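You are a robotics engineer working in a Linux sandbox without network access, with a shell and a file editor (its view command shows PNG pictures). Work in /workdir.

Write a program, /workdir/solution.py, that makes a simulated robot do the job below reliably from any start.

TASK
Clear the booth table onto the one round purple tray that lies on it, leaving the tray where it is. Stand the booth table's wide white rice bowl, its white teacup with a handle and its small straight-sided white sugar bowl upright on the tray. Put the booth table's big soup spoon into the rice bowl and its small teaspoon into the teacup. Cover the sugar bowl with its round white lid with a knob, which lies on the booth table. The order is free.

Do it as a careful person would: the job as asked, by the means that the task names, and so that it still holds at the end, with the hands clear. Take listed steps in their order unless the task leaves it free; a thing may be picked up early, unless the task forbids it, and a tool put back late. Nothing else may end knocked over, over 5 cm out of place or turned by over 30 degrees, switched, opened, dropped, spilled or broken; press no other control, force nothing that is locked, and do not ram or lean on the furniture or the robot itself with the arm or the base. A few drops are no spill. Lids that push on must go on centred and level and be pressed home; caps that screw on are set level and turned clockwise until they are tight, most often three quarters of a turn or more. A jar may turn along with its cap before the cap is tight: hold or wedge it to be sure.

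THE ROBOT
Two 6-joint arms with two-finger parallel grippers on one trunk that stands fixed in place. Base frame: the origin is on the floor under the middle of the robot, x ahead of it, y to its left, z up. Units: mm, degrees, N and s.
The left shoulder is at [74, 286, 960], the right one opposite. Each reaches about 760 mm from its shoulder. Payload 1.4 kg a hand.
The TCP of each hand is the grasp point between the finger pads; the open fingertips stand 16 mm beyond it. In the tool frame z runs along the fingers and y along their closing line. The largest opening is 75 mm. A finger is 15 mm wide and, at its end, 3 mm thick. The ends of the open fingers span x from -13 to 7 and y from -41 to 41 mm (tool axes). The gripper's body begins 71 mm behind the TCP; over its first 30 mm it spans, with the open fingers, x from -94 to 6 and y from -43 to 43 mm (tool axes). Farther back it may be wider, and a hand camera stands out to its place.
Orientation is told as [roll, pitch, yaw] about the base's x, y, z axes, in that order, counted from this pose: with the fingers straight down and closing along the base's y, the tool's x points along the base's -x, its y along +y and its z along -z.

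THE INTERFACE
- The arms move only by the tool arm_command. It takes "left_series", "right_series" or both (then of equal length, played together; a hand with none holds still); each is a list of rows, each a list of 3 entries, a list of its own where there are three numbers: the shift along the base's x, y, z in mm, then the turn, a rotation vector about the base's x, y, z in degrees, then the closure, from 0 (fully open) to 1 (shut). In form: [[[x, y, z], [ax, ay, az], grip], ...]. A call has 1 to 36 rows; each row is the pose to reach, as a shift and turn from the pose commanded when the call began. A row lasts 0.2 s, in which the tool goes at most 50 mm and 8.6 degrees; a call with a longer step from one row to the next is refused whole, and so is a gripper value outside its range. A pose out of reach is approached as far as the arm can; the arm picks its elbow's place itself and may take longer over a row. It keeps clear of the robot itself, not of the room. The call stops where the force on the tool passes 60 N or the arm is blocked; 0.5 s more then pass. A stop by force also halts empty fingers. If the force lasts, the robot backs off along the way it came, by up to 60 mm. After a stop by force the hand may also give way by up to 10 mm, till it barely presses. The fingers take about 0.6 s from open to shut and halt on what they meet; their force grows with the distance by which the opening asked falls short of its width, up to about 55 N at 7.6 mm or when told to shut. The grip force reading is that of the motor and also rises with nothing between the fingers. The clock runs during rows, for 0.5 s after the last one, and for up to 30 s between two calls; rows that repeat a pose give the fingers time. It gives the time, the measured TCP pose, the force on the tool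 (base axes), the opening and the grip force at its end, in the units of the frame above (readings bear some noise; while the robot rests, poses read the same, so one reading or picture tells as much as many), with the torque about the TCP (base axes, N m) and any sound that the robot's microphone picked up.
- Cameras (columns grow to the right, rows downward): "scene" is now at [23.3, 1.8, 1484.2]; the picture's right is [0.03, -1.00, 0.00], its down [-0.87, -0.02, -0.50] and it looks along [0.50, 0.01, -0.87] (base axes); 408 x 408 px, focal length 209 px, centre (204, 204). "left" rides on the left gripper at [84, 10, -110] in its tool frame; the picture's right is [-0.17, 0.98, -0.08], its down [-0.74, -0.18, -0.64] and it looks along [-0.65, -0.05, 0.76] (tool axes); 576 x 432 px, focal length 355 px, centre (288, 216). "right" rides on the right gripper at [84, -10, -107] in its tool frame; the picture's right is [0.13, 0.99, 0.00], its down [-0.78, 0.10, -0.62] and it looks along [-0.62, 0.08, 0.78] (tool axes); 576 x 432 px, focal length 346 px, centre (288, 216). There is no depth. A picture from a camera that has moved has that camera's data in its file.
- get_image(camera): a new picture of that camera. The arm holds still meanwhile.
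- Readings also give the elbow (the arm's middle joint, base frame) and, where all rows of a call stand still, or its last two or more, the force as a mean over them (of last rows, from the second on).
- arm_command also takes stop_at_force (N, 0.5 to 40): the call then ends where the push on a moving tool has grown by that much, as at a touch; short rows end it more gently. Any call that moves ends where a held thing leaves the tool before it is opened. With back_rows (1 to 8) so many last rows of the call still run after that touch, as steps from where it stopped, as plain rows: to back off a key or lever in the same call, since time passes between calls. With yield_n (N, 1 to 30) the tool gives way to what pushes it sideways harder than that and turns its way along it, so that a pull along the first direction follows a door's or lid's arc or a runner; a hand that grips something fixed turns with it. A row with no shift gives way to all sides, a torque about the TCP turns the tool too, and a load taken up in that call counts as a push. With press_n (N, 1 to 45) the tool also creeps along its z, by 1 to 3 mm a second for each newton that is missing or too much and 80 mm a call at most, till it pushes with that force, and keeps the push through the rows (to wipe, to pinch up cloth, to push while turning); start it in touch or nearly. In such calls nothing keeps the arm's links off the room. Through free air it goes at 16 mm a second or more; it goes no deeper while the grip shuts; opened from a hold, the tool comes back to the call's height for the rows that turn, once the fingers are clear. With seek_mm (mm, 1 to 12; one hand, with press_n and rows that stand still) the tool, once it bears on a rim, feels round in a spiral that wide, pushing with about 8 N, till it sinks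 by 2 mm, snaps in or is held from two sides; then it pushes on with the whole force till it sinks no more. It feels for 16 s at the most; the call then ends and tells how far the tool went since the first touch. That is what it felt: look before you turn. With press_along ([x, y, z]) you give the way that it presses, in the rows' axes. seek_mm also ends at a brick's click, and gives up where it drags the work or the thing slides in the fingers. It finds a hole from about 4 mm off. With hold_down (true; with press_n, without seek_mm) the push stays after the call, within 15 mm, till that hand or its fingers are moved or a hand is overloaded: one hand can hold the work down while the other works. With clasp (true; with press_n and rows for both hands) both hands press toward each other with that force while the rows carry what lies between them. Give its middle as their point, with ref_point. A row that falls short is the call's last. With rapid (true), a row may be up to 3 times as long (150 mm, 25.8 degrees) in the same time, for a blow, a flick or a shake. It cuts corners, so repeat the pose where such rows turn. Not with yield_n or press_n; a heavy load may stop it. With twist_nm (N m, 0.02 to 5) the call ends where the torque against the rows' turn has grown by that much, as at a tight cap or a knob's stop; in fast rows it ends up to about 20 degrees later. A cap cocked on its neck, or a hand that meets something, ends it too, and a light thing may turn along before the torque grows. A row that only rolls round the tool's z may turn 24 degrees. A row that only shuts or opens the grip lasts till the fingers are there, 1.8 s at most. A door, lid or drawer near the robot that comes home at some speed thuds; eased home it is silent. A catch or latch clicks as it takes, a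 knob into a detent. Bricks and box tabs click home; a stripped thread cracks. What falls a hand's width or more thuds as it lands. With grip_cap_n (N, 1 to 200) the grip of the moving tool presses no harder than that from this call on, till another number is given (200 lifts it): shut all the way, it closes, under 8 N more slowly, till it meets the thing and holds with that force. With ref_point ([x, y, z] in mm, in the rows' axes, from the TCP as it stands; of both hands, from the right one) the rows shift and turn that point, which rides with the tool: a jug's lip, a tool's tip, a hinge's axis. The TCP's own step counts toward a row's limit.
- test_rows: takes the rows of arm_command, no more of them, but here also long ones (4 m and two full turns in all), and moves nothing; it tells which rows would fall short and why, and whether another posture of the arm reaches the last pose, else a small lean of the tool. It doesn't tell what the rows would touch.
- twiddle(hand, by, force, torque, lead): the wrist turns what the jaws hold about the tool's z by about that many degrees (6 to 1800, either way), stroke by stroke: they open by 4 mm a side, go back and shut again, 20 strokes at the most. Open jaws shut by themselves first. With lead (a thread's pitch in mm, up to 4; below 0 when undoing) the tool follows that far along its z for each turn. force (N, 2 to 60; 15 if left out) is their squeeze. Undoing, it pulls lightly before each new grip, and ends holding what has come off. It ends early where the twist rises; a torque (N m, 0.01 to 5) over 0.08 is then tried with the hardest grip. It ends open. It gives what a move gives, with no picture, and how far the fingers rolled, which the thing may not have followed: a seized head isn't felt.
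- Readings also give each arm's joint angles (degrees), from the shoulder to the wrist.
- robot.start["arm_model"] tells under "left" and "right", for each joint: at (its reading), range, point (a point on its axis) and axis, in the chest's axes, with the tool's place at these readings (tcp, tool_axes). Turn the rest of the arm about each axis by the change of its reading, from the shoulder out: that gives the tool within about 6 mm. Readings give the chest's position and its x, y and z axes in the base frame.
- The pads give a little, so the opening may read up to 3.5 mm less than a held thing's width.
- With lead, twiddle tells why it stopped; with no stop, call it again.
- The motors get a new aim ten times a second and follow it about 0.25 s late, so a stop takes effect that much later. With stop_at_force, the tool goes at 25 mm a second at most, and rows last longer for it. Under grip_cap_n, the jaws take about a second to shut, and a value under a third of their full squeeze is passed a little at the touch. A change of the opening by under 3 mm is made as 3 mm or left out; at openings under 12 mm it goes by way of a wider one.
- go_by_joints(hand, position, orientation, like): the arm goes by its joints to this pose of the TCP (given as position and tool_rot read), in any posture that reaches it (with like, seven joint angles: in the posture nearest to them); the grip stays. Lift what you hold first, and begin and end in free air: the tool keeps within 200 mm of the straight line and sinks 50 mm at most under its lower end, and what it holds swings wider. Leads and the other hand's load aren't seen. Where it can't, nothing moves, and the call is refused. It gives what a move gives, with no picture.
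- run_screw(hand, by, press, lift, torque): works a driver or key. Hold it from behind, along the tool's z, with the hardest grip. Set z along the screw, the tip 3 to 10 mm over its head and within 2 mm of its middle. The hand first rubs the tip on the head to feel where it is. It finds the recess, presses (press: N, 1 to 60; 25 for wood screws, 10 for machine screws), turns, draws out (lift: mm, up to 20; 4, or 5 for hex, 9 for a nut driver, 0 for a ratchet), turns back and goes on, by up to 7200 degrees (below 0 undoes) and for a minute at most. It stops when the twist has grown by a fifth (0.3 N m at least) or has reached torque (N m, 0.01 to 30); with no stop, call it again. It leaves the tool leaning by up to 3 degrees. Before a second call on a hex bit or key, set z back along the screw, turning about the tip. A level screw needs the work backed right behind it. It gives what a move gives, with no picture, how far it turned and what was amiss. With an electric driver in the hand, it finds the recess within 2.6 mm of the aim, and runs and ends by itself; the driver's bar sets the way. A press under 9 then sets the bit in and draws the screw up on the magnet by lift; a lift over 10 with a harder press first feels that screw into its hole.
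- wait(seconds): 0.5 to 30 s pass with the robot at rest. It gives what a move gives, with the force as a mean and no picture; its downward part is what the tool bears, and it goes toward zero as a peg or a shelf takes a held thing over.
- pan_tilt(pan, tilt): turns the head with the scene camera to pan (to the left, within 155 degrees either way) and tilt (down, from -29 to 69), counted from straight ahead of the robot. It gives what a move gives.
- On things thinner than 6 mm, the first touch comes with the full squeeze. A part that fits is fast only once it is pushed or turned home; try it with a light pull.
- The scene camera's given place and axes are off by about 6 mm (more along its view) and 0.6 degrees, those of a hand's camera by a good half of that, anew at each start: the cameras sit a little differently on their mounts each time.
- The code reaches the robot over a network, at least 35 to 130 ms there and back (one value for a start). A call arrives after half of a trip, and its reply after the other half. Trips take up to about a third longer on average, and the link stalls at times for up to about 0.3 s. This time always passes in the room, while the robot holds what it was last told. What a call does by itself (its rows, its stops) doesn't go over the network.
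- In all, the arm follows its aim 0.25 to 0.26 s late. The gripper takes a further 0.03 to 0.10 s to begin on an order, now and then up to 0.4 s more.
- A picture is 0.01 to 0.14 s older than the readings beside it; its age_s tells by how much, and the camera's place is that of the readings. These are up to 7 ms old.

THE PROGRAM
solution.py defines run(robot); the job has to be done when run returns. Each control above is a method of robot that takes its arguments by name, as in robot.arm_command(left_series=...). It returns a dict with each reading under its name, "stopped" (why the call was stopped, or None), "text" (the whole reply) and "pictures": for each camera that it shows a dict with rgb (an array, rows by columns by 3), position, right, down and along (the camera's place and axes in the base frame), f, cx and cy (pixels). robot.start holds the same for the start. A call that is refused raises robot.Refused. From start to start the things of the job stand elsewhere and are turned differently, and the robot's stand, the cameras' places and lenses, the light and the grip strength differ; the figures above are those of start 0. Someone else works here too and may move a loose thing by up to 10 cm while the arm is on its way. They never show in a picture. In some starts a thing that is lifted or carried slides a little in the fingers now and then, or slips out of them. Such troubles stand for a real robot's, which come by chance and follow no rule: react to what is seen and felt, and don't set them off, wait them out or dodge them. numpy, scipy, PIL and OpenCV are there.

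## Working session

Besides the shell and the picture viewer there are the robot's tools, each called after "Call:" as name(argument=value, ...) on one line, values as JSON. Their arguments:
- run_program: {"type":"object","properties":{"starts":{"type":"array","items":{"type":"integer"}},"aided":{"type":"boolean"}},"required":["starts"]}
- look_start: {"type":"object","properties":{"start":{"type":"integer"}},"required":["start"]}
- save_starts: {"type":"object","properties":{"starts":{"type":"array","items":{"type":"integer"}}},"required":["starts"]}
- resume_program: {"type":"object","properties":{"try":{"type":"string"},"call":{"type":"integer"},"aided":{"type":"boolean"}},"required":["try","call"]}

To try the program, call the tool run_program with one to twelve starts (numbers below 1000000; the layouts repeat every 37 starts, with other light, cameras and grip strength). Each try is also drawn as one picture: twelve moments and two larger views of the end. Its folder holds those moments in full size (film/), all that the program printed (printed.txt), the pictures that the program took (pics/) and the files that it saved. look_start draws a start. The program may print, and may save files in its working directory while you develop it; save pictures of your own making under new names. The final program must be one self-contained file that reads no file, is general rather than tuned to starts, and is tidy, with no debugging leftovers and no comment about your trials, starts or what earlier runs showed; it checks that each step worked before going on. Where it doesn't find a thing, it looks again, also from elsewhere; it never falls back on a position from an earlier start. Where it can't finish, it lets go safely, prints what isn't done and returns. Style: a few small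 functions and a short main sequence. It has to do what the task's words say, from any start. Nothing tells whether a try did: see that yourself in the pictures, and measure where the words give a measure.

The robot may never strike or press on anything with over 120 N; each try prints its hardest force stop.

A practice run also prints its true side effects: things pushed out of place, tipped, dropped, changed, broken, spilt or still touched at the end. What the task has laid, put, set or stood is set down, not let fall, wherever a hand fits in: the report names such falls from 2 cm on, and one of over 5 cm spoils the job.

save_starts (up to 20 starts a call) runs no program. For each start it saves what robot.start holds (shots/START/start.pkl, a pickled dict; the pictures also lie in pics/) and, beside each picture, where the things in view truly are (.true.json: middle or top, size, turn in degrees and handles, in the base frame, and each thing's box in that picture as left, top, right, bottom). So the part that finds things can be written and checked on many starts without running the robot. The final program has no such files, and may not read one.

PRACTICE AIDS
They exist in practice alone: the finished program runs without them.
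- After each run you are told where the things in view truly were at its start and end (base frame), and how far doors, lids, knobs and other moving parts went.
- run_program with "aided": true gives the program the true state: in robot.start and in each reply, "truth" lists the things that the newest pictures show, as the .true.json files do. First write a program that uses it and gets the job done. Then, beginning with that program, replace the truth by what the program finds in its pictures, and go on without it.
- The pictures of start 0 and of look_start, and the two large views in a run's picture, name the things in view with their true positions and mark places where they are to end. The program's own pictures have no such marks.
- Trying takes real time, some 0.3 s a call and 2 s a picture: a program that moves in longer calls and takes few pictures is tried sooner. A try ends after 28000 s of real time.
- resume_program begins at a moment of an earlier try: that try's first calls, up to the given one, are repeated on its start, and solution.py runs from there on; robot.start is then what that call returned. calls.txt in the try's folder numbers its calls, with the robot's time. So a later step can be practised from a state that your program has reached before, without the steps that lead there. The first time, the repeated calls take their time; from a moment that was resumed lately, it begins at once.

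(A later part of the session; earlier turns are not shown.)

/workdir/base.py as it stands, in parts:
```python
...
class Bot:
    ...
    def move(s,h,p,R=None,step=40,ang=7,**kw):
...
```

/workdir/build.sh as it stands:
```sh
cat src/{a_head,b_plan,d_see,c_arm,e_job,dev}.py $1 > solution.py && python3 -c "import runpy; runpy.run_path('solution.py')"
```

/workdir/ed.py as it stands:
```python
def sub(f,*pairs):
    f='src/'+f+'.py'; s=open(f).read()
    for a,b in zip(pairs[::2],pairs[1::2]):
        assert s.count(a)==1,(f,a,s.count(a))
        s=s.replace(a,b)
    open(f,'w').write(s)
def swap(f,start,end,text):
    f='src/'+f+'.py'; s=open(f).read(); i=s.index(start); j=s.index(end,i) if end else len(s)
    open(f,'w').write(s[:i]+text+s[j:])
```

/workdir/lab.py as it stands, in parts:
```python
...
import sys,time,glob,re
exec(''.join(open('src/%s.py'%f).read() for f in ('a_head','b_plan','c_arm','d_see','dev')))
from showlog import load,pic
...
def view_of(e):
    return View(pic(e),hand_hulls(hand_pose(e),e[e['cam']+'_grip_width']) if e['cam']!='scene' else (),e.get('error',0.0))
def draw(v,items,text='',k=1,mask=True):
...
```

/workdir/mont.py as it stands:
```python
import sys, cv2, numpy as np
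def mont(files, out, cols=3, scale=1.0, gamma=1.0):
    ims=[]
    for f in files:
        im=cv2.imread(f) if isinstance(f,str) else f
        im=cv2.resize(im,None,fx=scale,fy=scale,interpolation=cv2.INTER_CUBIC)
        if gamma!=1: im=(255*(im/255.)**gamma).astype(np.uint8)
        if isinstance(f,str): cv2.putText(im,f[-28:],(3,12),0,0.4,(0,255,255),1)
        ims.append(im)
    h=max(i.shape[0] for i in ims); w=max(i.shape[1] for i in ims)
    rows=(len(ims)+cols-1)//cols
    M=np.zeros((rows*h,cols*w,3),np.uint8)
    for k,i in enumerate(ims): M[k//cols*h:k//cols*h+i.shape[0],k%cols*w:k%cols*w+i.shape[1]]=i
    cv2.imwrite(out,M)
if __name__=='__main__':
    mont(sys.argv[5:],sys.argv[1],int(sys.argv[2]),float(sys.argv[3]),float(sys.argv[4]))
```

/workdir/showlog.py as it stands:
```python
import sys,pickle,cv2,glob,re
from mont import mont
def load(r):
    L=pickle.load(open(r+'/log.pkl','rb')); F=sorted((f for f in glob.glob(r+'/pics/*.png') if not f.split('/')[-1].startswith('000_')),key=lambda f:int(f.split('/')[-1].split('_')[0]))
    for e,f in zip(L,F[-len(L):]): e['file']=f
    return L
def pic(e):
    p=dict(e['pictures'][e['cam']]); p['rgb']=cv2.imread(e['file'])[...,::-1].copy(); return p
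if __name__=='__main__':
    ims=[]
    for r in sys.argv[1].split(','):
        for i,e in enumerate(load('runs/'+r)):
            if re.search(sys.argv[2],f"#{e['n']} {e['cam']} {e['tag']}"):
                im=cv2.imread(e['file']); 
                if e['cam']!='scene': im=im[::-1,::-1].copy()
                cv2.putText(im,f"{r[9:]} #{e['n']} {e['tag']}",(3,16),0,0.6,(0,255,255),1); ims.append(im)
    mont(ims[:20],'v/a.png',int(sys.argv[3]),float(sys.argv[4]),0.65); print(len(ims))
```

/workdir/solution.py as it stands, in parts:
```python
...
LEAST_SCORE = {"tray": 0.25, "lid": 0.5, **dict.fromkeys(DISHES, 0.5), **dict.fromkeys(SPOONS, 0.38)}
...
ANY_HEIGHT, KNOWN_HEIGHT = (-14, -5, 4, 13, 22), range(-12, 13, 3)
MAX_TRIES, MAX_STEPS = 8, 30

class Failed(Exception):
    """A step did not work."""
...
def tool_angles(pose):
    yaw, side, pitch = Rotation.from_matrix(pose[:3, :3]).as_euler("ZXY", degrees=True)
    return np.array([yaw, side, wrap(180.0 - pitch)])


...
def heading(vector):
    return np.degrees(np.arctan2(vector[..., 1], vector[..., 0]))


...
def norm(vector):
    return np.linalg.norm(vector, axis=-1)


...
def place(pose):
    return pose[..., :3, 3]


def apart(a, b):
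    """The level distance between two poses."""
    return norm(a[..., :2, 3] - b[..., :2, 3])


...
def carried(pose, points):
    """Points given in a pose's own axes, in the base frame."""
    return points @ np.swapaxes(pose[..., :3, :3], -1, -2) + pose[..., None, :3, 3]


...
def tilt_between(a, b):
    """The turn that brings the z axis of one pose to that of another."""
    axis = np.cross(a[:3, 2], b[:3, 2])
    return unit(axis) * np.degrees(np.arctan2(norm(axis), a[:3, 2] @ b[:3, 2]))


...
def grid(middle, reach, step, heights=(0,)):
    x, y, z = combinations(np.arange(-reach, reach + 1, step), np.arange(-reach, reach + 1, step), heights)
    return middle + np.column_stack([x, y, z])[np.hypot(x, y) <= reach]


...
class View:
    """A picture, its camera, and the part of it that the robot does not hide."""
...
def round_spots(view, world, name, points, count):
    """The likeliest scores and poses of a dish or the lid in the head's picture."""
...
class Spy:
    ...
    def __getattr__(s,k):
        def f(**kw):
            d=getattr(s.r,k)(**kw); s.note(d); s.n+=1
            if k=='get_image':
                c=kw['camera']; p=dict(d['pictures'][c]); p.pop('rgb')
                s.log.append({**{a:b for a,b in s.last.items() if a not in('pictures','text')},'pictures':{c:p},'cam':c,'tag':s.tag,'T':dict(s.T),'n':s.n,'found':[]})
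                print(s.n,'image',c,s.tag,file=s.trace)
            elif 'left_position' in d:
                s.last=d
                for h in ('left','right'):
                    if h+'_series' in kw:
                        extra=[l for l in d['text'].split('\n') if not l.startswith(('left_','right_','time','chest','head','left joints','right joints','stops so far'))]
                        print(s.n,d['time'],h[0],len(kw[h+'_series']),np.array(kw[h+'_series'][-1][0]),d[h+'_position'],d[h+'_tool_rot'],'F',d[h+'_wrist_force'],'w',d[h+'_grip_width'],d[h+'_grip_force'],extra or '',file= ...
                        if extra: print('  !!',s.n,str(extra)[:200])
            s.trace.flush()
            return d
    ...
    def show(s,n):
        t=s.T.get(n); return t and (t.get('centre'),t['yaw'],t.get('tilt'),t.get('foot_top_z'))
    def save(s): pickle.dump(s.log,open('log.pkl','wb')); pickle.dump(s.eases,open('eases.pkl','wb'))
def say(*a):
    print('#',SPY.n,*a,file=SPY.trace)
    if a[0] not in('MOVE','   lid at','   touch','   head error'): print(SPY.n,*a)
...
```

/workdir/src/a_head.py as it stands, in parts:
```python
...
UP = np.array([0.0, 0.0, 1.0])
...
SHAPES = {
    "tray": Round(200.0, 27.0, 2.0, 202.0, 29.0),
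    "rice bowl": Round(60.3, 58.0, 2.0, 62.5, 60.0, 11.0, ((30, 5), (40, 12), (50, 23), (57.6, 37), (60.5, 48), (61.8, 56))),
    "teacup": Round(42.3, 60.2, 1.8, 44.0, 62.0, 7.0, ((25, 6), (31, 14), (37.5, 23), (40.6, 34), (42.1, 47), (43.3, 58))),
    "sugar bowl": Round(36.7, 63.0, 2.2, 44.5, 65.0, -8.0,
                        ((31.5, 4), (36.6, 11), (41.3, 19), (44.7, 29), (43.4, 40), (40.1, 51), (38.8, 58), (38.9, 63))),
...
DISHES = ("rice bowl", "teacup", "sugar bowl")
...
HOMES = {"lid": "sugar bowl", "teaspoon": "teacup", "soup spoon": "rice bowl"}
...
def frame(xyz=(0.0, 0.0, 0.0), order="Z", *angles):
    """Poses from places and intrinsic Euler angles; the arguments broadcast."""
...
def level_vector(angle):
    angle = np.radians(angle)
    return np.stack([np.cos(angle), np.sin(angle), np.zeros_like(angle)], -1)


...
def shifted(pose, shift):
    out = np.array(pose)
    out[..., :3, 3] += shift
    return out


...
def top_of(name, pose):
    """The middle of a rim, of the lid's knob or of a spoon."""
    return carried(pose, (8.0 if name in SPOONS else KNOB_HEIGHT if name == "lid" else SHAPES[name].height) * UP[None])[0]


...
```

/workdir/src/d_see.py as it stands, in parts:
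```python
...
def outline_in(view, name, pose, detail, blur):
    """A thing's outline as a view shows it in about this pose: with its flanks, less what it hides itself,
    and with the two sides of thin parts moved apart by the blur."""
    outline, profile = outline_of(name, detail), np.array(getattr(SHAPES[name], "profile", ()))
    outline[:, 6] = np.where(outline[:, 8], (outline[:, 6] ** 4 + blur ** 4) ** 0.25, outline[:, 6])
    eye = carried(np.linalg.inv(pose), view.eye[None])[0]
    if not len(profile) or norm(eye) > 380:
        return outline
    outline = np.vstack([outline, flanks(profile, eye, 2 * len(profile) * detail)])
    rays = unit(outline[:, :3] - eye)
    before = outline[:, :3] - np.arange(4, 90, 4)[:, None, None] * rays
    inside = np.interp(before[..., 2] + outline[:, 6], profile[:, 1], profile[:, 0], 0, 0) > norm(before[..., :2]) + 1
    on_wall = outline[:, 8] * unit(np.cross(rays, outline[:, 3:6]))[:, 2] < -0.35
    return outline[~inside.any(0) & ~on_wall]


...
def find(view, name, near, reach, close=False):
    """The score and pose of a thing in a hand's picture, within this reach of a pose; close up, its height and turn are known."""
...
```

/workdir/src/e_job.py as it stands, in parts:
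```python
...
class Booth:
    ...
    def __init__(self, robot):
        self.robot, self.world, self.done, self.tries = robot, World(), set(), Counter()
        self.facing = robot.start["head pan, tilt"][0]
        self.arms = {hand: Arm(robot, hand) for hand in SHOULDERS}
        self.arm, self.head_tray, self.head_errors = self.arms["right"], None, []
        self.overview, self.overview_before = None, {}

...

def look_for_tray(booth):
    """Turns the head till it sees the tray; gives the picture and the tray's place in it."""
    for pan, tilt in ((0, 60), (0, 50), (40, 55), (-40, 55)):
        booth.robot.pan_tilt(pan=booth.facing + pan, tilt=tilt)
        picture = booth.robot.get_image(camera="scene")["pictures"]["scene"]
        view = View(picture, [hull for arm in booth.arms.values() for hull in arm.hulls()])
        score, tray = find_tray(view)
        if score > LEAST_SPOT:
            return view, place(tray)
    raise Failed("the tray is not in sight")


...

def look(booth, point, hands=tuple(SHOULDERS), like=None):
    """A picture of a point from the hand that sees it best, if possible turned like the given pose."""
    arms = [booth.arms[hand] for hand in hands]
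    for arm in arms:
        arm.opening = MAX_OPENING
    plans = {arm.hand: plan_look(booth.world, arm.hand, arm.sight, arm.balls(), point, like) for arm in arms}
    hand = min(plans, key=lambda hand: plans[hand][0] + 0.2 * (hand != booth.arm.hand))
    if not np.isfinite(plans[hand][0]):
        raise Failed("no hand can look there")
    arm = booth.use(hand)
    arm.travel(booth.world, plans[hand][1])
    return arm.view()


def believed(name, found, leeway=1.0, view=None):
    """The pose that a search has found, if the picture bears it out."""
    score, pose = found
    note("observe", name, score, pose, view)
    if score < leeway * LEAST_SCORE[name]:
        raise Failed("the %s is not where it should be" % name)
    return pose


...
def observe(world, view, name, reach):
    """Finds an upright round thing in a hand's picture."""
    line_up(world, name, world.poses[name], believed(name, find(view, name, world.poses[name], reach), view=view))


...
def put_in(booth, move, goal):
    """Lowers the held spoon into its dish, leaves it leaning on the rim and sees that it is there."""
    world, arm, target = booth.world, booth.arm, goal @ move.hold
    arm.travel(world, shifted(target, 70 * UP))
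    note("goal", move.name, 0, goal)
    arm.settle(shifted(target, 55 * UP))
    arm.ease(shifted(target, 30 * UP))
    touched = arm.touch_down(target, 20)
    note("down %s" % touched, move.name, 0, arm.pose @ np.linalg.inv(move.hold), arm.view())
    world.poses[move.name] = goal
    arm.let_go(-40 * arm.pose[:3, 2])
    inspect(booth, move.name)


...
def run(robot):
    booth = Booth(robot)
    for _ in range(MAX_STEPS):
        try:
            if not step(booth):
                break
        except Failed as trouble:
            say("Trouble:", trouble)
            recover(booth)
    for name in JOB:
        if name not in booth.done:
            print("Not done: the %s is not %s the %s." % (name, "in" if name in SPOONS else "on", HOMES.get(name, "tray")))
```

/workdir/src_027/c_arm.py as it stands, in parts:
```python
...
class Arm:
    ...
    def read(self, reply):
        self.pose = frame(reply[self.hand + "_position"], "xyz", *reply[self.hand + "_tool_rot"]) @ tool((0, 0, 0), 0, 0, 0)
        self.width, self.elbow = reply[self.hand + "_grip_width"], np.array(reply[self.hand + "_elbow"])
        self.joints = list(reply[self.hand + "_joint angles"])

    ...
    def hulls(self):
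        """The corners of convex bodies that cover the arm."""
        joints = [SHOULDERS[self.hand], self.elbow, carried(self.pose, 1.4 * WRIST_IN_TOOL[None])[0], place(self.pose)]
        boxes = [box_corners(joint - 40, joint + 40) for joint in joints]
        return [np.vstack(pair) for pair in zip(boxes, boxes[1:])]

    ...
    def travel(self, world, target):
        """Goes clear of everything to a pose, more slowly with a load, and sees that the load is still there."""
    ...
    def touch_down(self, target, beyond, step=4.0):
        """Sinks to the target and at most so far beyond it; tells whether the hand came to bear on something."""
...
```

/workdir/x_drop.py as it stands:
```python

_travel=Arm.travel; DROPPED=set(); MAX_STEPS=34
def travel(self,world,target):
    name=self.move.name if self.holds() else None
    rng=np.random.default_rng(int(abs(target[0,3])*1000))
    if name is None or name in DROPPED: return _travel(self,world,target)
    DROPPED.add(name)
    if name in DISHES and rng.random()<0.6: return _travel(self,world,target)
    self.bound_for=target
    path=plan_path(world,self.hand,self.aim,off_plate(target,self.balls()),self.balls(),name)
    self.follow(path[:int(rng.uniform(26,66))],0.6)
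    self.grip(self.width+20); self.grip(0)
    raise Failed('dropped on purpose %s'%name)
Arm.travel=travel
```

```bash
cd /workdir && cat > t_down.py <<'E'
from lab import *
ims=[]
for r in sorted(glob.glob('runs/026_*')):
    L=load(r); dish={}
    for e in L:
        for n,P,s,w in e['found']:
            if n in DISHES and e['cam']!='scene': dish[n]=frame(top_of(n,P)-SHAPES[n].height*UP)
            if w.startswith('down'):
                v=view_of(e); d=HOMES[n]; sc,Q=find(v,d,dish[d],30,close=True)
                wrong=max(find(v,d,shifted(dish[d],65*level_vector(a)),30,close=True)[0] for a in (0.,120.,240.))
                ims.append(cv2.resize(draw(v,[(d,dish[d],(0,0,255)),(d,Q,(0,255,0))],'%s %.2f w%.2f %s'%(r[-3:],sc,wrong,(top_of(d,Q)-top_of(d,dish[d])).round())),None,fx=0.55,fy=0.55))
mont(ims,'v/a.png',5)
E
python3 t_down.py
```

```text
Traceback (most recent call last):
  File "/workdir/t_down.py", line 10, in <module>
    wrong=max(find(v,d,shifted(dish[d],65*level_vector(a)),30,close=True)[0] for a in (0.,120.,240.))
  File "/workdir/t_down.py", line 10, in <genexpr>
    wrong=max(find(v,d,shifted(dish[d],65*level_vector(a)),30,close=True)[0] for a in (0.,120.,240.))
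              ~~~~^^^^^^^^^^^^^^^^^^^^^^^^^^^^^^^^^^^^^^^^^^^^^^^^^^^^^^^
  File "<string>", line 901, in find
  File "<string>", line 870, in search
  File "<string>", line 843, in evidence
ZeroDivisionError: float division by zero
```

```bash
cd /workdir && cat > e34.py <<'E'
from ed import *
sub('d_see','''    return outline[~inside.any(0) & ~on_wall]
''','''    hidden = inside.any(0) | on_wall
    return outline if hidden.all() else outline[~hidden]
''')
E
python3 e34.py && python3 t_down.py
```

```text
(no output)
```

View /workdir/v/a.png

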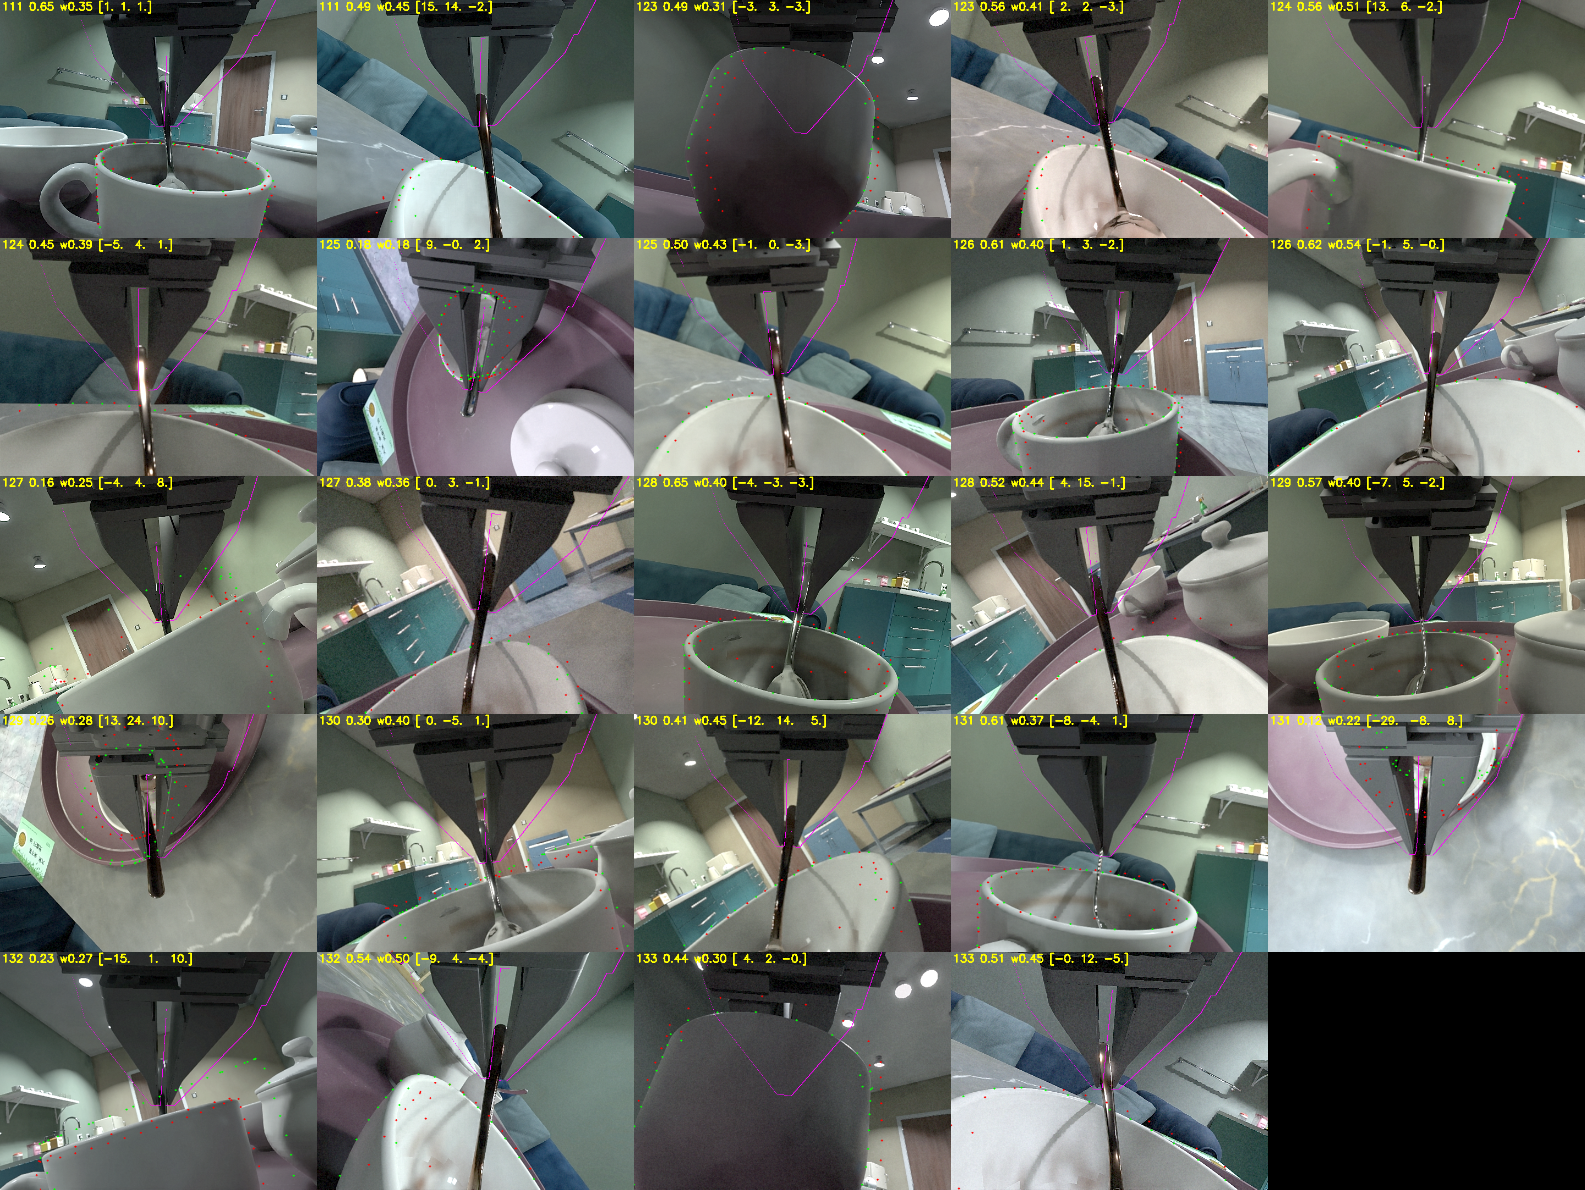

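```bash
cd /workdir && cat > e35.py <<'E'
from ed import *
import re
for f in ('c_arm','e_job'):
    p='src/%s.py'%f; L=open(p).read().split('\n')
    L=[l for l in L if not re.match(r'\s*(say\(|note\(|SPY\.|lid_at\(|for name, \(score, pose\) in zip\(names, best\): note)',l)]
    open(p,'w').write('\n'.join(L).replace(', view=view','').replace(', view=None',''))
sub('e_job','    touched = arm.touch_down(target, 20)','    arm.touch_down(target, 20)',
'''def look_for_tray(booth):''','''def head_view(booth):
    picture = booth.robot.get_image(camera="scene")["pictures"]["scene"]
    return View(picture, [hull for arm in booth.arms.values() for hull in arm.hulls()])


def look_for_tray(booth):''',
'''        picture = booth.robot.get_image(camera="scene")["pictures"]["scene"]
        view = View(picture, [hull for arm in booth.arms.values() for hull in arm.hulls()])
''','''        view = head_view(booth)
''',
'''def look(booth, point''','''def check_unmoved(booth, name):
    """Sees from the head that an open dish does not stand elsewhere than a hand has seen it."""
    world, view = booth.world, head_view(booth)
    view.eye += place(world.poses["tray"]) - booth.head_tray
    score, pose = round_spots(view, world, name, grid(place(world.poses[name]), 110, 5), 2)[0]
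    if score > LEAST_SCORE[name] and apart(pose, world.poses[name]) > 25:
        raise Failed("the %s has moved" % name)


def look(booth, point''',
'''    arm.travel(world, shifted(target, 70 * UP))
''','''    check_unmoved(booth, HOMES[move.name])
    arm.travel(world, shifted(target, 70 * UP))
    check_unmoved(booth, HOMES[move.name])
''',
'''        except Failed as trouble:
''','''        except Failed as trouble:
            print("A step failed: %s." % trouble)
''')
sub('a_head','MAX_TRIES, MAX_STEPS = 8, 30','MAX_TRIES, MAX_STEPS = 8, 36')
swap('dev','def say(*a):',None,'''def say(*a): print('#',SPY.n,*a,file=SPY.trace)
def note(what,name,score,pose,keep=True):
    print('#  ',SPY.n,what,name,'%.2f'%score,carried(pose,SHAPES[name].top/2*UP[None])[0],'yaw %.0f'%heading(pose[:3,0]),'tilt',tilt_between(np.eye(4),pose)[:2],SPY.show(name) or '',file=SPY.trace)
    if keep: SPY.log[-1]['found'].append((name,pose.copy(),score,what)); SPY.log[-1]['tag']+='%s %s %.2f '%(what,name,score)
def hook(owner,name,after=None,before=None):
    f=owner[name] if isinstance(owner,dict) else getattr(owner,name)
    def g(*a,**k):
        if before: before(*a,**k)
        r=f(*a,**k)
        if after: after(r,*a,**k)
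        return r
    owner.__setitem__(name,g) if isinstance(owner,dict) else setattr(owner,name,g)
def hooks():
    G=globals(); st={}
    hook(G,'believed',before=lambda n,f,l=1:note('observe',n,*f))
    hook(G,'share_spots',lambda r,b,names:[note('survey',n,0,p) for n,p in r.items()])
    hook(G,'round_spots',lambda r,v,w,n,p,c:len(p)<2000 and note('unmoved %.0f'%apart(r[0][1],w.poses[n]),n,*r[0]))
    hook(G,'turn_by_handle',lambda r,*a:note('handle','teacup',*r,False))
    hook(G,'find_lying',lambda r,v,n,p:note('lying',n,*r))
    def tipped(r,v,n,near,pivot,reach):
        note('seated' if reach>10 else 'held',n,*r)
        if reach>10:
            rise=np.linalg.inv(near)@r[1]; say('lid gape %.1f'%(rise[2,3]+36.4*norm(rise[2,:2])),place(rise))
    hook(G,'find_tipped',tipped)
    hook(G,'carry_out',before=lambda b,m:say('MOVE',m.name,m.hand,'%.1f'%m.cost,'' if m.final else 'RELAY',tool_angles(b.world.poses[m.name]@m.grasp),tool_angles(m.goal@m.hold)))
    hook(Arm,'view',lambda v,s:SPY.log[-1].update(error=np.subtract(SPY.log[-1]['pictures'][s.hand]['position'],v.eye)))
    hook(Arm,'grip',lambda r,s,o:o==0 and note('gripped %.1f'%s.width,s.move.name,0,s.pose@np.linalg.inv(s.move.hold),False))
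    hook(Arm,'touch_down',lambda r,s,t,*a:say('   touch',r,place(s.pose)-place(t)))
    Failed.__init__=lambda s,m:(Exception.__init__(s,m),say('Failed:',m))[0]
_run=globals().get('run')
def run(robot):
    global SPY
    SPY=Spy(robot); hooks()
    try: globals().get('main',_run)(SPY)
    finally: SPY.save()
''')
sub('dev',"; pickle.dump(s.eases,open('eases.pkl','wb'))","","str(extra)[:200]","str(extra)[:110]")
E
python3 e35.py && bash build.sh && cat > final.sh <<'E'
cat src/{a_head,b_plan,d_see,c_arm,e_job}.py > solution.py && python3 -c "import runpy; runpy.run_path('solution.py')"
E
grep -n "say(\|note(\|SPY\|lid_at" src/[a-e]_*.py; sed -n '/def stay/,/def send/p' src/c_arm.py; sed -n '/def reach_spoon/,/def take/p' src/e_job.py; sed -n '/def put_on/,/def carry_out/p' src/e_job.py
```

```text
    def stay(self):
        """Makes the pose that the arm reads its aim."""
        self.aim = self.pose
        angles = Rotation.from_matrix((self.aim @ tool((0, 0, 0), 0, 0, 0))[:3, :3]).as_euler("xyz", degrees=True)
        with suppress(self.robot.Refused):
            self.read(self.robot.go_by_joints(hand=self.hand, position=place(self.aim).tolist(),
                                              orientation=angles.tolist(), like=self.joints))

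    def send(self, poses):
def reach_spoon(world, arm, move):
    """Lines the fingers up over a handle and lowers them onto the table; a hand that leans aside has to sink as they shut."""
    name, known = move.name, world.poses[move.name]
    arm.travel(world, shifted(known @ move.grasp, 32 * UP))
    view, pinch = arm.view(), carried(move.hold, np.array([(-3, 0, 10)]))
    pose = believed(name, find(view, name, known, 24, close=True), CLOSE_UP)
    seen, expected = carried(np.array([pose, known]), pinch)[:, 0] - view.eye

    def grasp_at(higher):
        """The grasp on the line of view, with the table so much higher than supposed."""
        along, across, _ = (seen * (expected[2] + higher) / seen[2] - expected) @ known[:3, :3]
        return known @ frame((np.clip(along, -12, 12), across, higher)) @ move.grasp

    grasp = grasp_at(0.0)
    for _ in range(2):
        if not arm.touch_down(grasp, 28):
            raise Failed("the fingers did not meet the table at the %s" % name)
        tried, grasp = grasp, grasp_at((arm.pose - known @ move.grasp)[2, 3] + 1 - arm.width / 2 * abs(grasp[2, 1]))
        if apart(tried, grasp) < 6:
            break
    for opening in (24, 14) if abs(grasp[2, 1]) > 0.1 else ():
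        arm.grip(opening)
        arm.ease(shifted(arm.pose, -8 * UP))


def take(booth, move):
def put_on(booth, move, goal):
    """Sets the held lid on the sugar bowl, jiggles it into the rim and sees that it lies there."""
    world, arm = booth.world, booth.arm
    arm.travel(world, stand_off(world, arm.hand, shifted(goal @ move.hold, 72 * UP), arm.balls(), "lid"))
    bowl, target = line_up_lid(arm, move, shifted(goal, -LID_SEAT * UP))
    arm.ease(target, 0.1)
    arm.weight = 0.0
    for wide in (3.5, 7.0):
        for aside in [0 * UP, *wide * level_vector(np.arange(0, 360, 60.0)), 0 * UP]:
            arm.ease(shifted(target, aside + np.clip((arm.pose - target)[2, 3] - 5, -8, -2) * UP), 0.1)
        if (arm.pose - target)[2, 3] < 2.5:
            break
    world.shift(place(bowl) - place(world.poses["sugar bowl"]))
    world.poses["lid"] = frame(place(bowl) + LID_SEAT * UP)
    arm.let_go(28 * UP)
    view = arm.view()
    score, lid = find_tipped(view, "lid", bowl @ frame(LID_SEAT * UP), SHAPES["lid"].height * UP, 15)
    rise = np.linalg.inv(bowl @ frame(LID_SEAT * UP)) @ lid
    gape = rise[2, 3] + SHAPES["lid"].rim * norm(rise[2, :2])
    if score < CLOSE_UP * LEAST_SCORE["lid"] or gape > 5 or norm(rise[:2, 3]) > 11:
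        raise Failed("the lid does not lie in the sugar bowl's rim")


def carry_out(booth, move):
```

```bash
cd /workdir && sed -i 's/; MAX_STEPS=34//; s/if name in DISHES and rng.random()<0.6/if name in DISHES/' x_drop.py && bash build.sh x_drop.py
```

```text
(no output)
```

Call:
run_program(starts=[134,135,137,150,151,153,155,161,162,163], aided=true)

```text
start 134: the program ran to its end; ended at 646 s after 295 calls; force stops 0; side effects: used spoon was dropped, not set down; used soup spoon was let fall 8 cm into its place; picture: runs/030_start134/film.png
truly, at the start (base frame, mm): used rice bowl middle [468.0, 70.0, 790.0], turned 112.0 degrees; tray top [763.0, -92.0, 764.0], turned -153.0 degrees; used teacup middle [339.0, -45.0, 791.0], turned 127.0 degrees; sugar bowl middle [489.0, -245.0, 792.0], turned -55.0 degrees; sugar bowl lid middle [596.0, -356.0, 778.0], turned 39.0 degrees; used soup spoon middle [531.0, 188.0, 769.0], turned -9.0 degrees; teaspoon middle [282.0, 104.0, 767.0], turned 176.0 degrees
truly, at the end (base frame, mm): used rice bowl middle [684.0, 6.0, 794.0], turned 109.0 degrees; tray top [763.0, -92.0, 764.0], turned -153.0 degrees; sugar bowl middle [633.0, -127.0, 796.0], turned -59.0 degrees; sugar bowl lid middle [633.0, -128.0, 840.0], turned 24.0 degrees; used soup spoon middle [692.0, 55.0, 818.0], turned -91.0 degrees; serving tray middle [763.0, -92.0, 774.0], turned -153.0 degrees
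A step failed: dropped on purpose lid.
  !! 183 ['heard: thud']
A step failed: dropped on purpose teaspoon.
A step failed: dropped on purpose soup spoon.
A step failed: the soup spoon has moved.

start 135: the program ran to its end; ended at 680 s after 324 calls; force stops 0; side effects: none; picture: runs/030_start135/film.png
truly, at the start (base frame, mm): used rice bowl middle [474.0, -250.0, 784.0], turned -81.0 degrees; tray top [777.0, -115.0, 758.0], turned 38.0 degrees; used teacup middle [304.0, -66.0, 785.0], turned 108.0 degrees; sugar bowl middle [457.0, 27.0, 787.0], turned -59.0 degrees; sugar bowl lid middle [619.0, -365.0, 773.0], turned 41.0 degrees; used soup spoon middle [607.0, 168.0, 763.0], turned 34.0 degrees; teaspoon middle [404.0, 155.0, 761.0], turned 144.0 degrees
truly, at the end (base frame, mm): used rice bowl middle [760.0, -232.0, 788.0], turned -86.0 degrees; tray top [777.0, -115.0, 758.0], turned 38.0 degrees; used teacup middle [698.0, -14.0, 789.0], turned 58.0 degrees; sugar bowl middle [659.0, -133.0, 791.0], turned -55.0 degrees; sugar bowl lid middle [660.0, -133.0, 834.0], turned 12.0 degrees; used soup spoon middle [747.0, -279.0, 811.0], turned 74.0 degrees; teaspoon middle [720.0, -37.0, 812.0], turned 158.0 degrees
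A step failed: dropped on purpose lid.
A step failed: dropped on purpose teaspoon.
  !! 208 ['stopped in row 8 (right hand): the held thing left the tool; the commanded pose is now the measured one']
A step failed: the right arm stopped: stopped in row 8 (right hand): the held thing left the tool; the commanded pose is now the measured one.
A step failed: dropped on purpose soup spoon.

start 137: the program ran to its end; ended at 797 s after 338 calls; force stops 0; side effects: used spoon was dropped, not set down; used soup spoon was let fall 8 cm into its place; picture: runs/030_start137/film.png
truly, at the start (base frame, mm): used rice bowl middle [500.0, -197.0, 783.0], turned 36.0 degrees; used teacup middle [300.0, -200.0, 784.0], turned 151.0 degrees; sugar bowl middle [271.0, -443.0, 785.0], turned -14.0 degrees; sugar bowl lid middle [274.0, -612.0, 771.0], turned 0.0 degrees; used soup spoon middle [680.0, -215.0, 762.0], turned 84.0 degrees; teaspoon middle [419.0, 39.0, 760.0], turned -42.0 degrees; ordering sticker middle [256.0, -636.0, 753.0], turned -84.0 degrees
truly, at the end (base frame, mm): used rice bowl middle [577.0, -447.0, 787.0], turned 28.0 degrees; tray top [585.0, -575.0, 757.0], turned 76.0 degrees; used teacup middle [514.0, -675.0, 788.0], turned 89.0 degrees; sugar bowl middle [458.0, -556.0, 789.0], turned -14.0 degrees; sugar bowl lid middle [457.0, -555.0, 833.0], turned 0.0 degrees; used soup spoon middle [670.0, -394.0, 778.0], turned 133.0 degrees; teaspoon middle [501.0, -716.0, 811.0], turned 60.0 degrees; toothpick holder lid middle [601.0, 642.0, 818.0], turned 0.0 degrees; toothpick holder middle [601.0, 642.0, 785.0], turned 0.0 degrees; bamboo caddy middle [521.0, 731.0, 773.0], turned 0.0 degrees
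A step failed: dropped on purpose lid.
  !! 179 ['heard: thud']
A step failed: dropped on purpose teaspoon.
A step failed: the teaspoon is not where it should be.
A step failed: dropped on purpose soup spoon.
A step failed: no hand can move the soup spoon.
A step failed: no hand can move the soup spoon.
A step failed: no hand can move the soup spoon.
A step failed: no hand can move the soup spoon.
A step failed: no hand can move the soup spoon.
A step failed: no hand can move the soup spoon.
A step failed: no hand can move the soup spoon.
Not done: the soup spoon is not in the rice bowl.

start 150: the program ran to its end; ended at 1123 s after 480 calls; force stops 0; side effects: used spoon was dropped, not set down; used soup spoon was let fall 11 cm into its place; picture: runs/030_start150/film.png
truly, at the start (base frame, mm): used rice bowl middle [496.0, -242.0, 782.0], turned 135.0 degrees; tray top [772.0, -111.0, 756.0], turned 21.0 degrees; used teacup middle [342.0, -109.0, 783.0], turned -46.0 degrees; sugar bowl middle [411.0, 6.0, 785.0], turned 30.0 degrees; sugar bowl lid middle [599.0, -382.0, 771.0], turned 39.0 degrees; used soup spoon middle [606.0, 233.0, 761.0], turned 64.0 degrees; teaspoon middle [198.0, 188.0, 759.0], turned 153.0 degrees
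truly, at the end (base frame, mm): used rice bowl middle [704.0, -9.0, 786.0], turned 162.0 degrees; tray top [772.0, -111.0, 756.0], turned 21.0 degrees; used teacup middle [726.0, -235.0, 787.0], turned -160.0 degrees; sugar bowl middle [655.0, -137.0, 789.0], turned 30.0 degrees; sugar bowl lid middle [655.0, -137.0, 832.0], turned 39.0 degrees; used soup spoon middle [651.0, 54.0, 762.0], turned 40.0 degrees; teaspoon middle [768.0, -236.0, 810.0], turned 172.0 degrees; bamboo caddy middle [-42.0, 823.0, 772.0], turned 39.0 degrees
A step failed: dropped on purpose lid.
A step failed: no clear way for the right hand.
A step failed: no clear way for the right hand.
A step failed: no clear way for the right hand.
A step failed: no clear way for the right hand.
A step failed: dropped on purpose soup spoon.
A step failed: no hand can move the soup spoon.
A step failed: no hand can move the soup spoon.
A step failed: no hand can move the soup spoon.
A step failed: no hand can move the soup spoon.
A step failed: the soup spoon is nowhere to be seen.
Not done: the soup spoon is not in the rice bowl.

start 151: the program ran to its end; ended at 626 s after 303 calls; force stops 0; side effects: none; picture: runs/030_start151/film.png
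truly, at the start (base frame, mm): used rice bowl middle [431.0, 197.0, 790.0], turned 12.0 degrees; tray top [753.0, 6.0, 764.0], turned 53.0 degrees; used teacup middle [329.0, 55.0, 791.0], turned 5.0 degrees; sugar bowl middle [524.0, -163.0, 792.0], turned -126.0 degrees; sugar bowl lid middle [636.0, -262.0, 778.0], turned 48.0 degrees; used soup spoon middle [504.0, 328.0, 769.0], turned 32.0 degrees; teaspoon middle [260.0, 193.0, 767.0], turned 17.0 degrees
truly, at the end (base frame, mm): used rice bowl middle [693.0, 126.0, 794.0], turned -2.0 degrees; tray top [753.0, 6.0, 764.0], turned 53.0 degrees; used teacup middle [717.0, -131.0, 795.0], turned -18.0 degrees; sugar bowl middle [634.0, -21.0, 796.0], turned -132.0 degrees; sugar bowl lid middle [634.0, -22.0, 840.0], turned 93.0 degrees; used soup spoon middle [662.0, 88.0, 817.0], turned 47.0 degrees; teaspoon middle [715.0, -98.0, 818.0], turned -110.0 degrees
A step failed: dropped on purpose lid.
A step failed: the lid is not where it should be.
A step failed: dropped on purpose teaspoon.
  !! 254 ['heard: thud']
A step failed: dropped on purpose soup spoon.

start 153: the program ran to its end; ended at 773 s after 356 calls; force stops 0; side effects: used cup tipped; picture: runs/030_start153/film.png
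truly, at the start (base frame, mm): used rice bowl middle [451.0, -177.0, 775.0], turned -30.0 degrees; tray top [699.0, -25.0, 749.0], turned 43.0 degrees; used teacup middle [315.0, -88.0, 776.0], turned -102.0 degrees; sugar bowl middle [480.0, 162.0, 777.0], turned 38.0 degrees; sugar bowl lid middle [541.0, -281.0, 763.0], turned 42.0 degrees; used soup spoon middle [346.0, 320.0, 754.0], turned 152.0 degrees; teaspoon middle [262.0, 151.0, 752.0], turned -60.0 degrees; ordering sticker middle [543.0, -312.0, 745.0], turned -43.0 degrees
truly, at the end (base frame, mm): used rice bowl middle [570.0, -10.0, 779.0], turned -43.0 degrees; tray top [699.0, -25.0, 749.0], turned 43.0 degrees; used teacup middle [702.0, 97.0, 778.0], turned -77.0 degrees; sugar bowl middle [666.0, -154.0, 781.0], turned 21.0 degrees; sugar bowl lid middle [667.0, -155.0, 825.0], turned 83.0 degrees; used soup spoon middle [579.0, -57.0, 802.0], turned 98.0 degrees; teaspoon middle [569.0, -122.0, 756.0], turned -51.0 degrees
A step failed: the rice bowl is not where it should be.
A step failed: dropped on purpose lid.
A step failed: dropped on purpose teaspoon.
A step failed: dropped on purpose soup spoon.
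A step failed: no hand can move the soup spoon.
A step failed: no hand can move the soup spoon.
A step failed: no hand can move the soup spoon.
A step failed: no hand can move the soup spoon.

start 155: the program ran to its end; ended at 1129 s after 512 calls; force stops 0; side effects: sugar lid was dropped, not set down; used soup spoon was let fall 4 cm into its place; picture: runs/030_start155/film.png
truly, at the start (base frame, mm): used rice bowl middle [418.0, -265.0, 786.0], turned 38.0 degrees; tray top [703.0, -99.0, 760.0], turned 24.0 degrees; used teacup middle [435.0, 142.0, 787.0], turned 140.0 degrees; sugar bowl middle [315.0, -17.0, 789.0], turned 39.0 degrees; sugar bowl lid middle [527.0, -373.0, 775.0], turned 38.0 degrees; used soup spoon middle [599.0, 149.0, 765.0], turned 29.0 degrees; teaspoon middle [214.0, 74.0, 763.0], turned 30.0 degrees; ordering sticker middle [527.0, -404.0, 756.0], turned -46.0 degrees
truly, at the end (base frame, mm): used rice bowl middle [658.0, -41.0, 790.0], turned 74.0 degrees; tray top [721.0, -115.0, 760.0], turned 23.0 degrees; used teacup middle [698.0, -218.0, 791.0], turned 90.0 degrees; sugar bowl middle [585.0, -155.0, 793.0], turned -3.0 degrees; sugar bowl lid middle [475.0, -194.0, 776.0], turned -54.0 degrees; used soup spoon middle [521.0, -2.0, 765.0], turned 56.0 degrees; teaspoon middle [723.0, -212.0, 814.0], turned -144.0 degrees
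A step failed: dropped on purpose lid.
A step failed: the lid is not where it should be.
A step failed: the lid is not where it should be.
A step failed: the lid is not where it should be.
A step failed: the fingers missed the lid.
A step failed: the fingers missed the lid.
A step failed: the lid is not where it should be.
A step failed: the lid is not where it should be.
A step failed: dropped on purpose teaspoon.
A step failed: dropped on purpose soup spoon.
  !! 392 ['stopped in row 10 (left hand): the held thing left the tool; the commanded pose is now the measured one']
A step failed: the left arm stopped: stopped in row 10 (left hand): the held thing left the tool; the commanded pose is now the measured one.
A step failed: the soup spoon is nowhere to be seen.
A step failed: the rice bowl has moved.
A step failed: the fingers missed the soup spoon.
Not done: the lid is not on the sugar bowl.
Not done: the soup spoon is not in the rice bowl.

start 161: the program ran to its end; ended at 633 s after 306 calls; force stops 0; side effects: none; picture: runs/030_start161/film.png
truly, at the start (base frame, mm): used rice bowl middle [429.0, -107.0, 770.0], turned 56.0 degrees; tray top [685.0, 83.0, 744.0], turned -135.0 degrees; used teacup middle [304.0, 35.0, 771.0], turned -123.0 degrees; sugar bowl middle [392.0, 141.0, 773.0], turned -46.0 degrees; sugar bowl lid middle [568.0, -222.0, 759.0], turned 51.0 degrees; used soup spoon middle [521.0, 336.0, 749.0], turned -147.0 degrees; teaspoon middle [223.0, 314.0, 747.0], turned -18.0 degrees; ordering sticker middle [576.0, -252.0, 740.0], turned -34.0 degrees; serving tray middle [685.0, 83.0, 754.0], turned -135.0 degrees
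truly, at the end (base frame, mm): used rice bowl middle [630.0, 188.0, 774.0], turned 86.0 degrees; tray top [685.0, 83.0, 744.0], turned -135.0 degrees; used teacup middle [674.0, -57.0, 775.0], turned -151.0 degrees; sugar bowl middle [560.0, 41.0, 777.0], turned -46.0 degrees; sugar bowl lid middle [561.0, 40.0, 820.0], turned 20.0 degrees; used soup spoon middle [683.0, 177.0, 799.0], turned 156.0 degrees; teaspoon middle [717.0, -54.0, 799.0], turned -175.0 degrees
A step failed: dropped on purpose lid.
A step failed: dropped on purpose teaspoon.
A step failed: dropped on purpose soup spoon.

start 162: the program ran to its end; ended at 688 s after 332 calls; force stops 0; side effects: none; picture: runs/030_start162/film.png
truly, at the start (base frame, mm): used rice bowl middle [418.0, 142.0, 780.0], turned 131.0 degrees; tray top [739.0, 16.0, 754.0], turned 31.0 degrees; used teacup middle [427.0, -72.0, 781.0], turned -41.0 degrees; sugar bowl middle [519.0, -167.0, 782.0], turned 121.0 degrees; sugar bowl lid middle [629.0, -281.0, 768.0], turned 46.0 degrees; used soup spoon middle [503.0, 343.0, 759.0], turned -110.0 degrees; teaspoon middle [309.0, 34.0, 757.0], turned 88.0 degrees
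truly, at the end (base frame, mm): used rice bowl middle [754.0, 137.0, 784.0], turned 103.0 degrees; tray top [739.0, 16.0, 754.0], turned 31.0 degrees; used teacup middle [643.0, 68.0, 785.0], turned -42.0 degrees; sugar bowl middle [631.0, -51.0, 786.0], turned 122.0 degrees; sugar bowl lid middle [631.0, -52.0, 830.0], turned 87.0 degrees; used soup spoon middle [737.0, 92.0, 807.0], turned 66.0 degrees; teaspoon middle [650.0, 104.0, 808.0], turned -117.0 degrees
A step failed: dropped on purpose lid.
A step failed: dropped on purpose teaspoon.
  !! 255 ['stopped in row 5 (left hand): the held thing left the tool; the commanded pose is now the measured one']
A step failed: the left arm stopped: stopped in row 5 (left hand): the held thing left the tool; the commanded pose is now the measured one.
  !! 283 ['stopped in row 8 (left hand): the held thing left the tool; the commanded pose is now the measured one']
A step failed: the left arm stopped: stopped in row 8 (left hand): the held thing left the tool; the commanded pose is now the measured one.

start 163: the program ran to its end; ended at 694 s after 337 calls; force stops 0; side effects: none; picture: runs/030_start163/film.png
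truly, at the start (base frame, mm): used rice bowl middle [257.0, -549.0, 781.0], turned -75.0 degrees; tray top [555.0, -727.0, 755.0], turned -9.0 degrees; used teacup middle [408.0, -307.0, 782.0], turned 76.0 degrees; sugar bowl middle [269.0, -337.0, 783.0], turned -105.0 degrees; sugar bowl lid middle [257.0, -746.0, 769.0], turned 0.0 degrees; used soup spoon middle [564.0, -278.0, 760.0], turned 168.0 degrees; teaspoon middle [345.0, -129.0, 758.0], turned -29.0 degrees; silk rose middle [399.0, 590.0, 860.0], turned -2.0 degrees; bud vase middle [394.0, 589.0, 819.0], turned 0.0 degrees; bamboo caddy middle [513.0, 595.0, 771.0], turned 0.0 degrees; ordering sticker middle [239.0, -770.0, 751.0], turned -85.0 degrees
truly, at the end (base frame, mm): used rice bowl middle [604.0, -614.0, 785.0], turned -19.0 degrees; tray top [555.0, -727.0, 755.0], turned -9.0 degrees; used teacup middle [447.0, -786.0, 786.0], turned 7.0 degrees; sugar bowl middle [460.0, -651.0, 787.0], turned -139.0 degrees; sugar bowl lid middle [459.0, -651.0, 831.0], turned -3.0 degrees; used soup spoon middle [648.0, -594.0, 808.0], turned -154.0 degrees; teaspoon middle [465.0, -800.0, 810.0], turned 165.0 degrees; silk rose middle [399.0, 590.0, 860.0], turned -2.0 degrees; bud vase middle [394.0, 589.0, 819.0], turned 0.0 degrees; bamboo caddy middle [513.0, 595.0, 771.0], turned 0.0 degrees; napkin box middle [533.0, 650.0, 781.0], turned 1.0 degrees; table number middle [641.0, 630.0, 819.0], turned 90.0 degrees
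A step failed: dropped on purpose lid.
A step failed: dropped on purpose teaspoon.
A step failed: dropped on purpose soup spoon.
```

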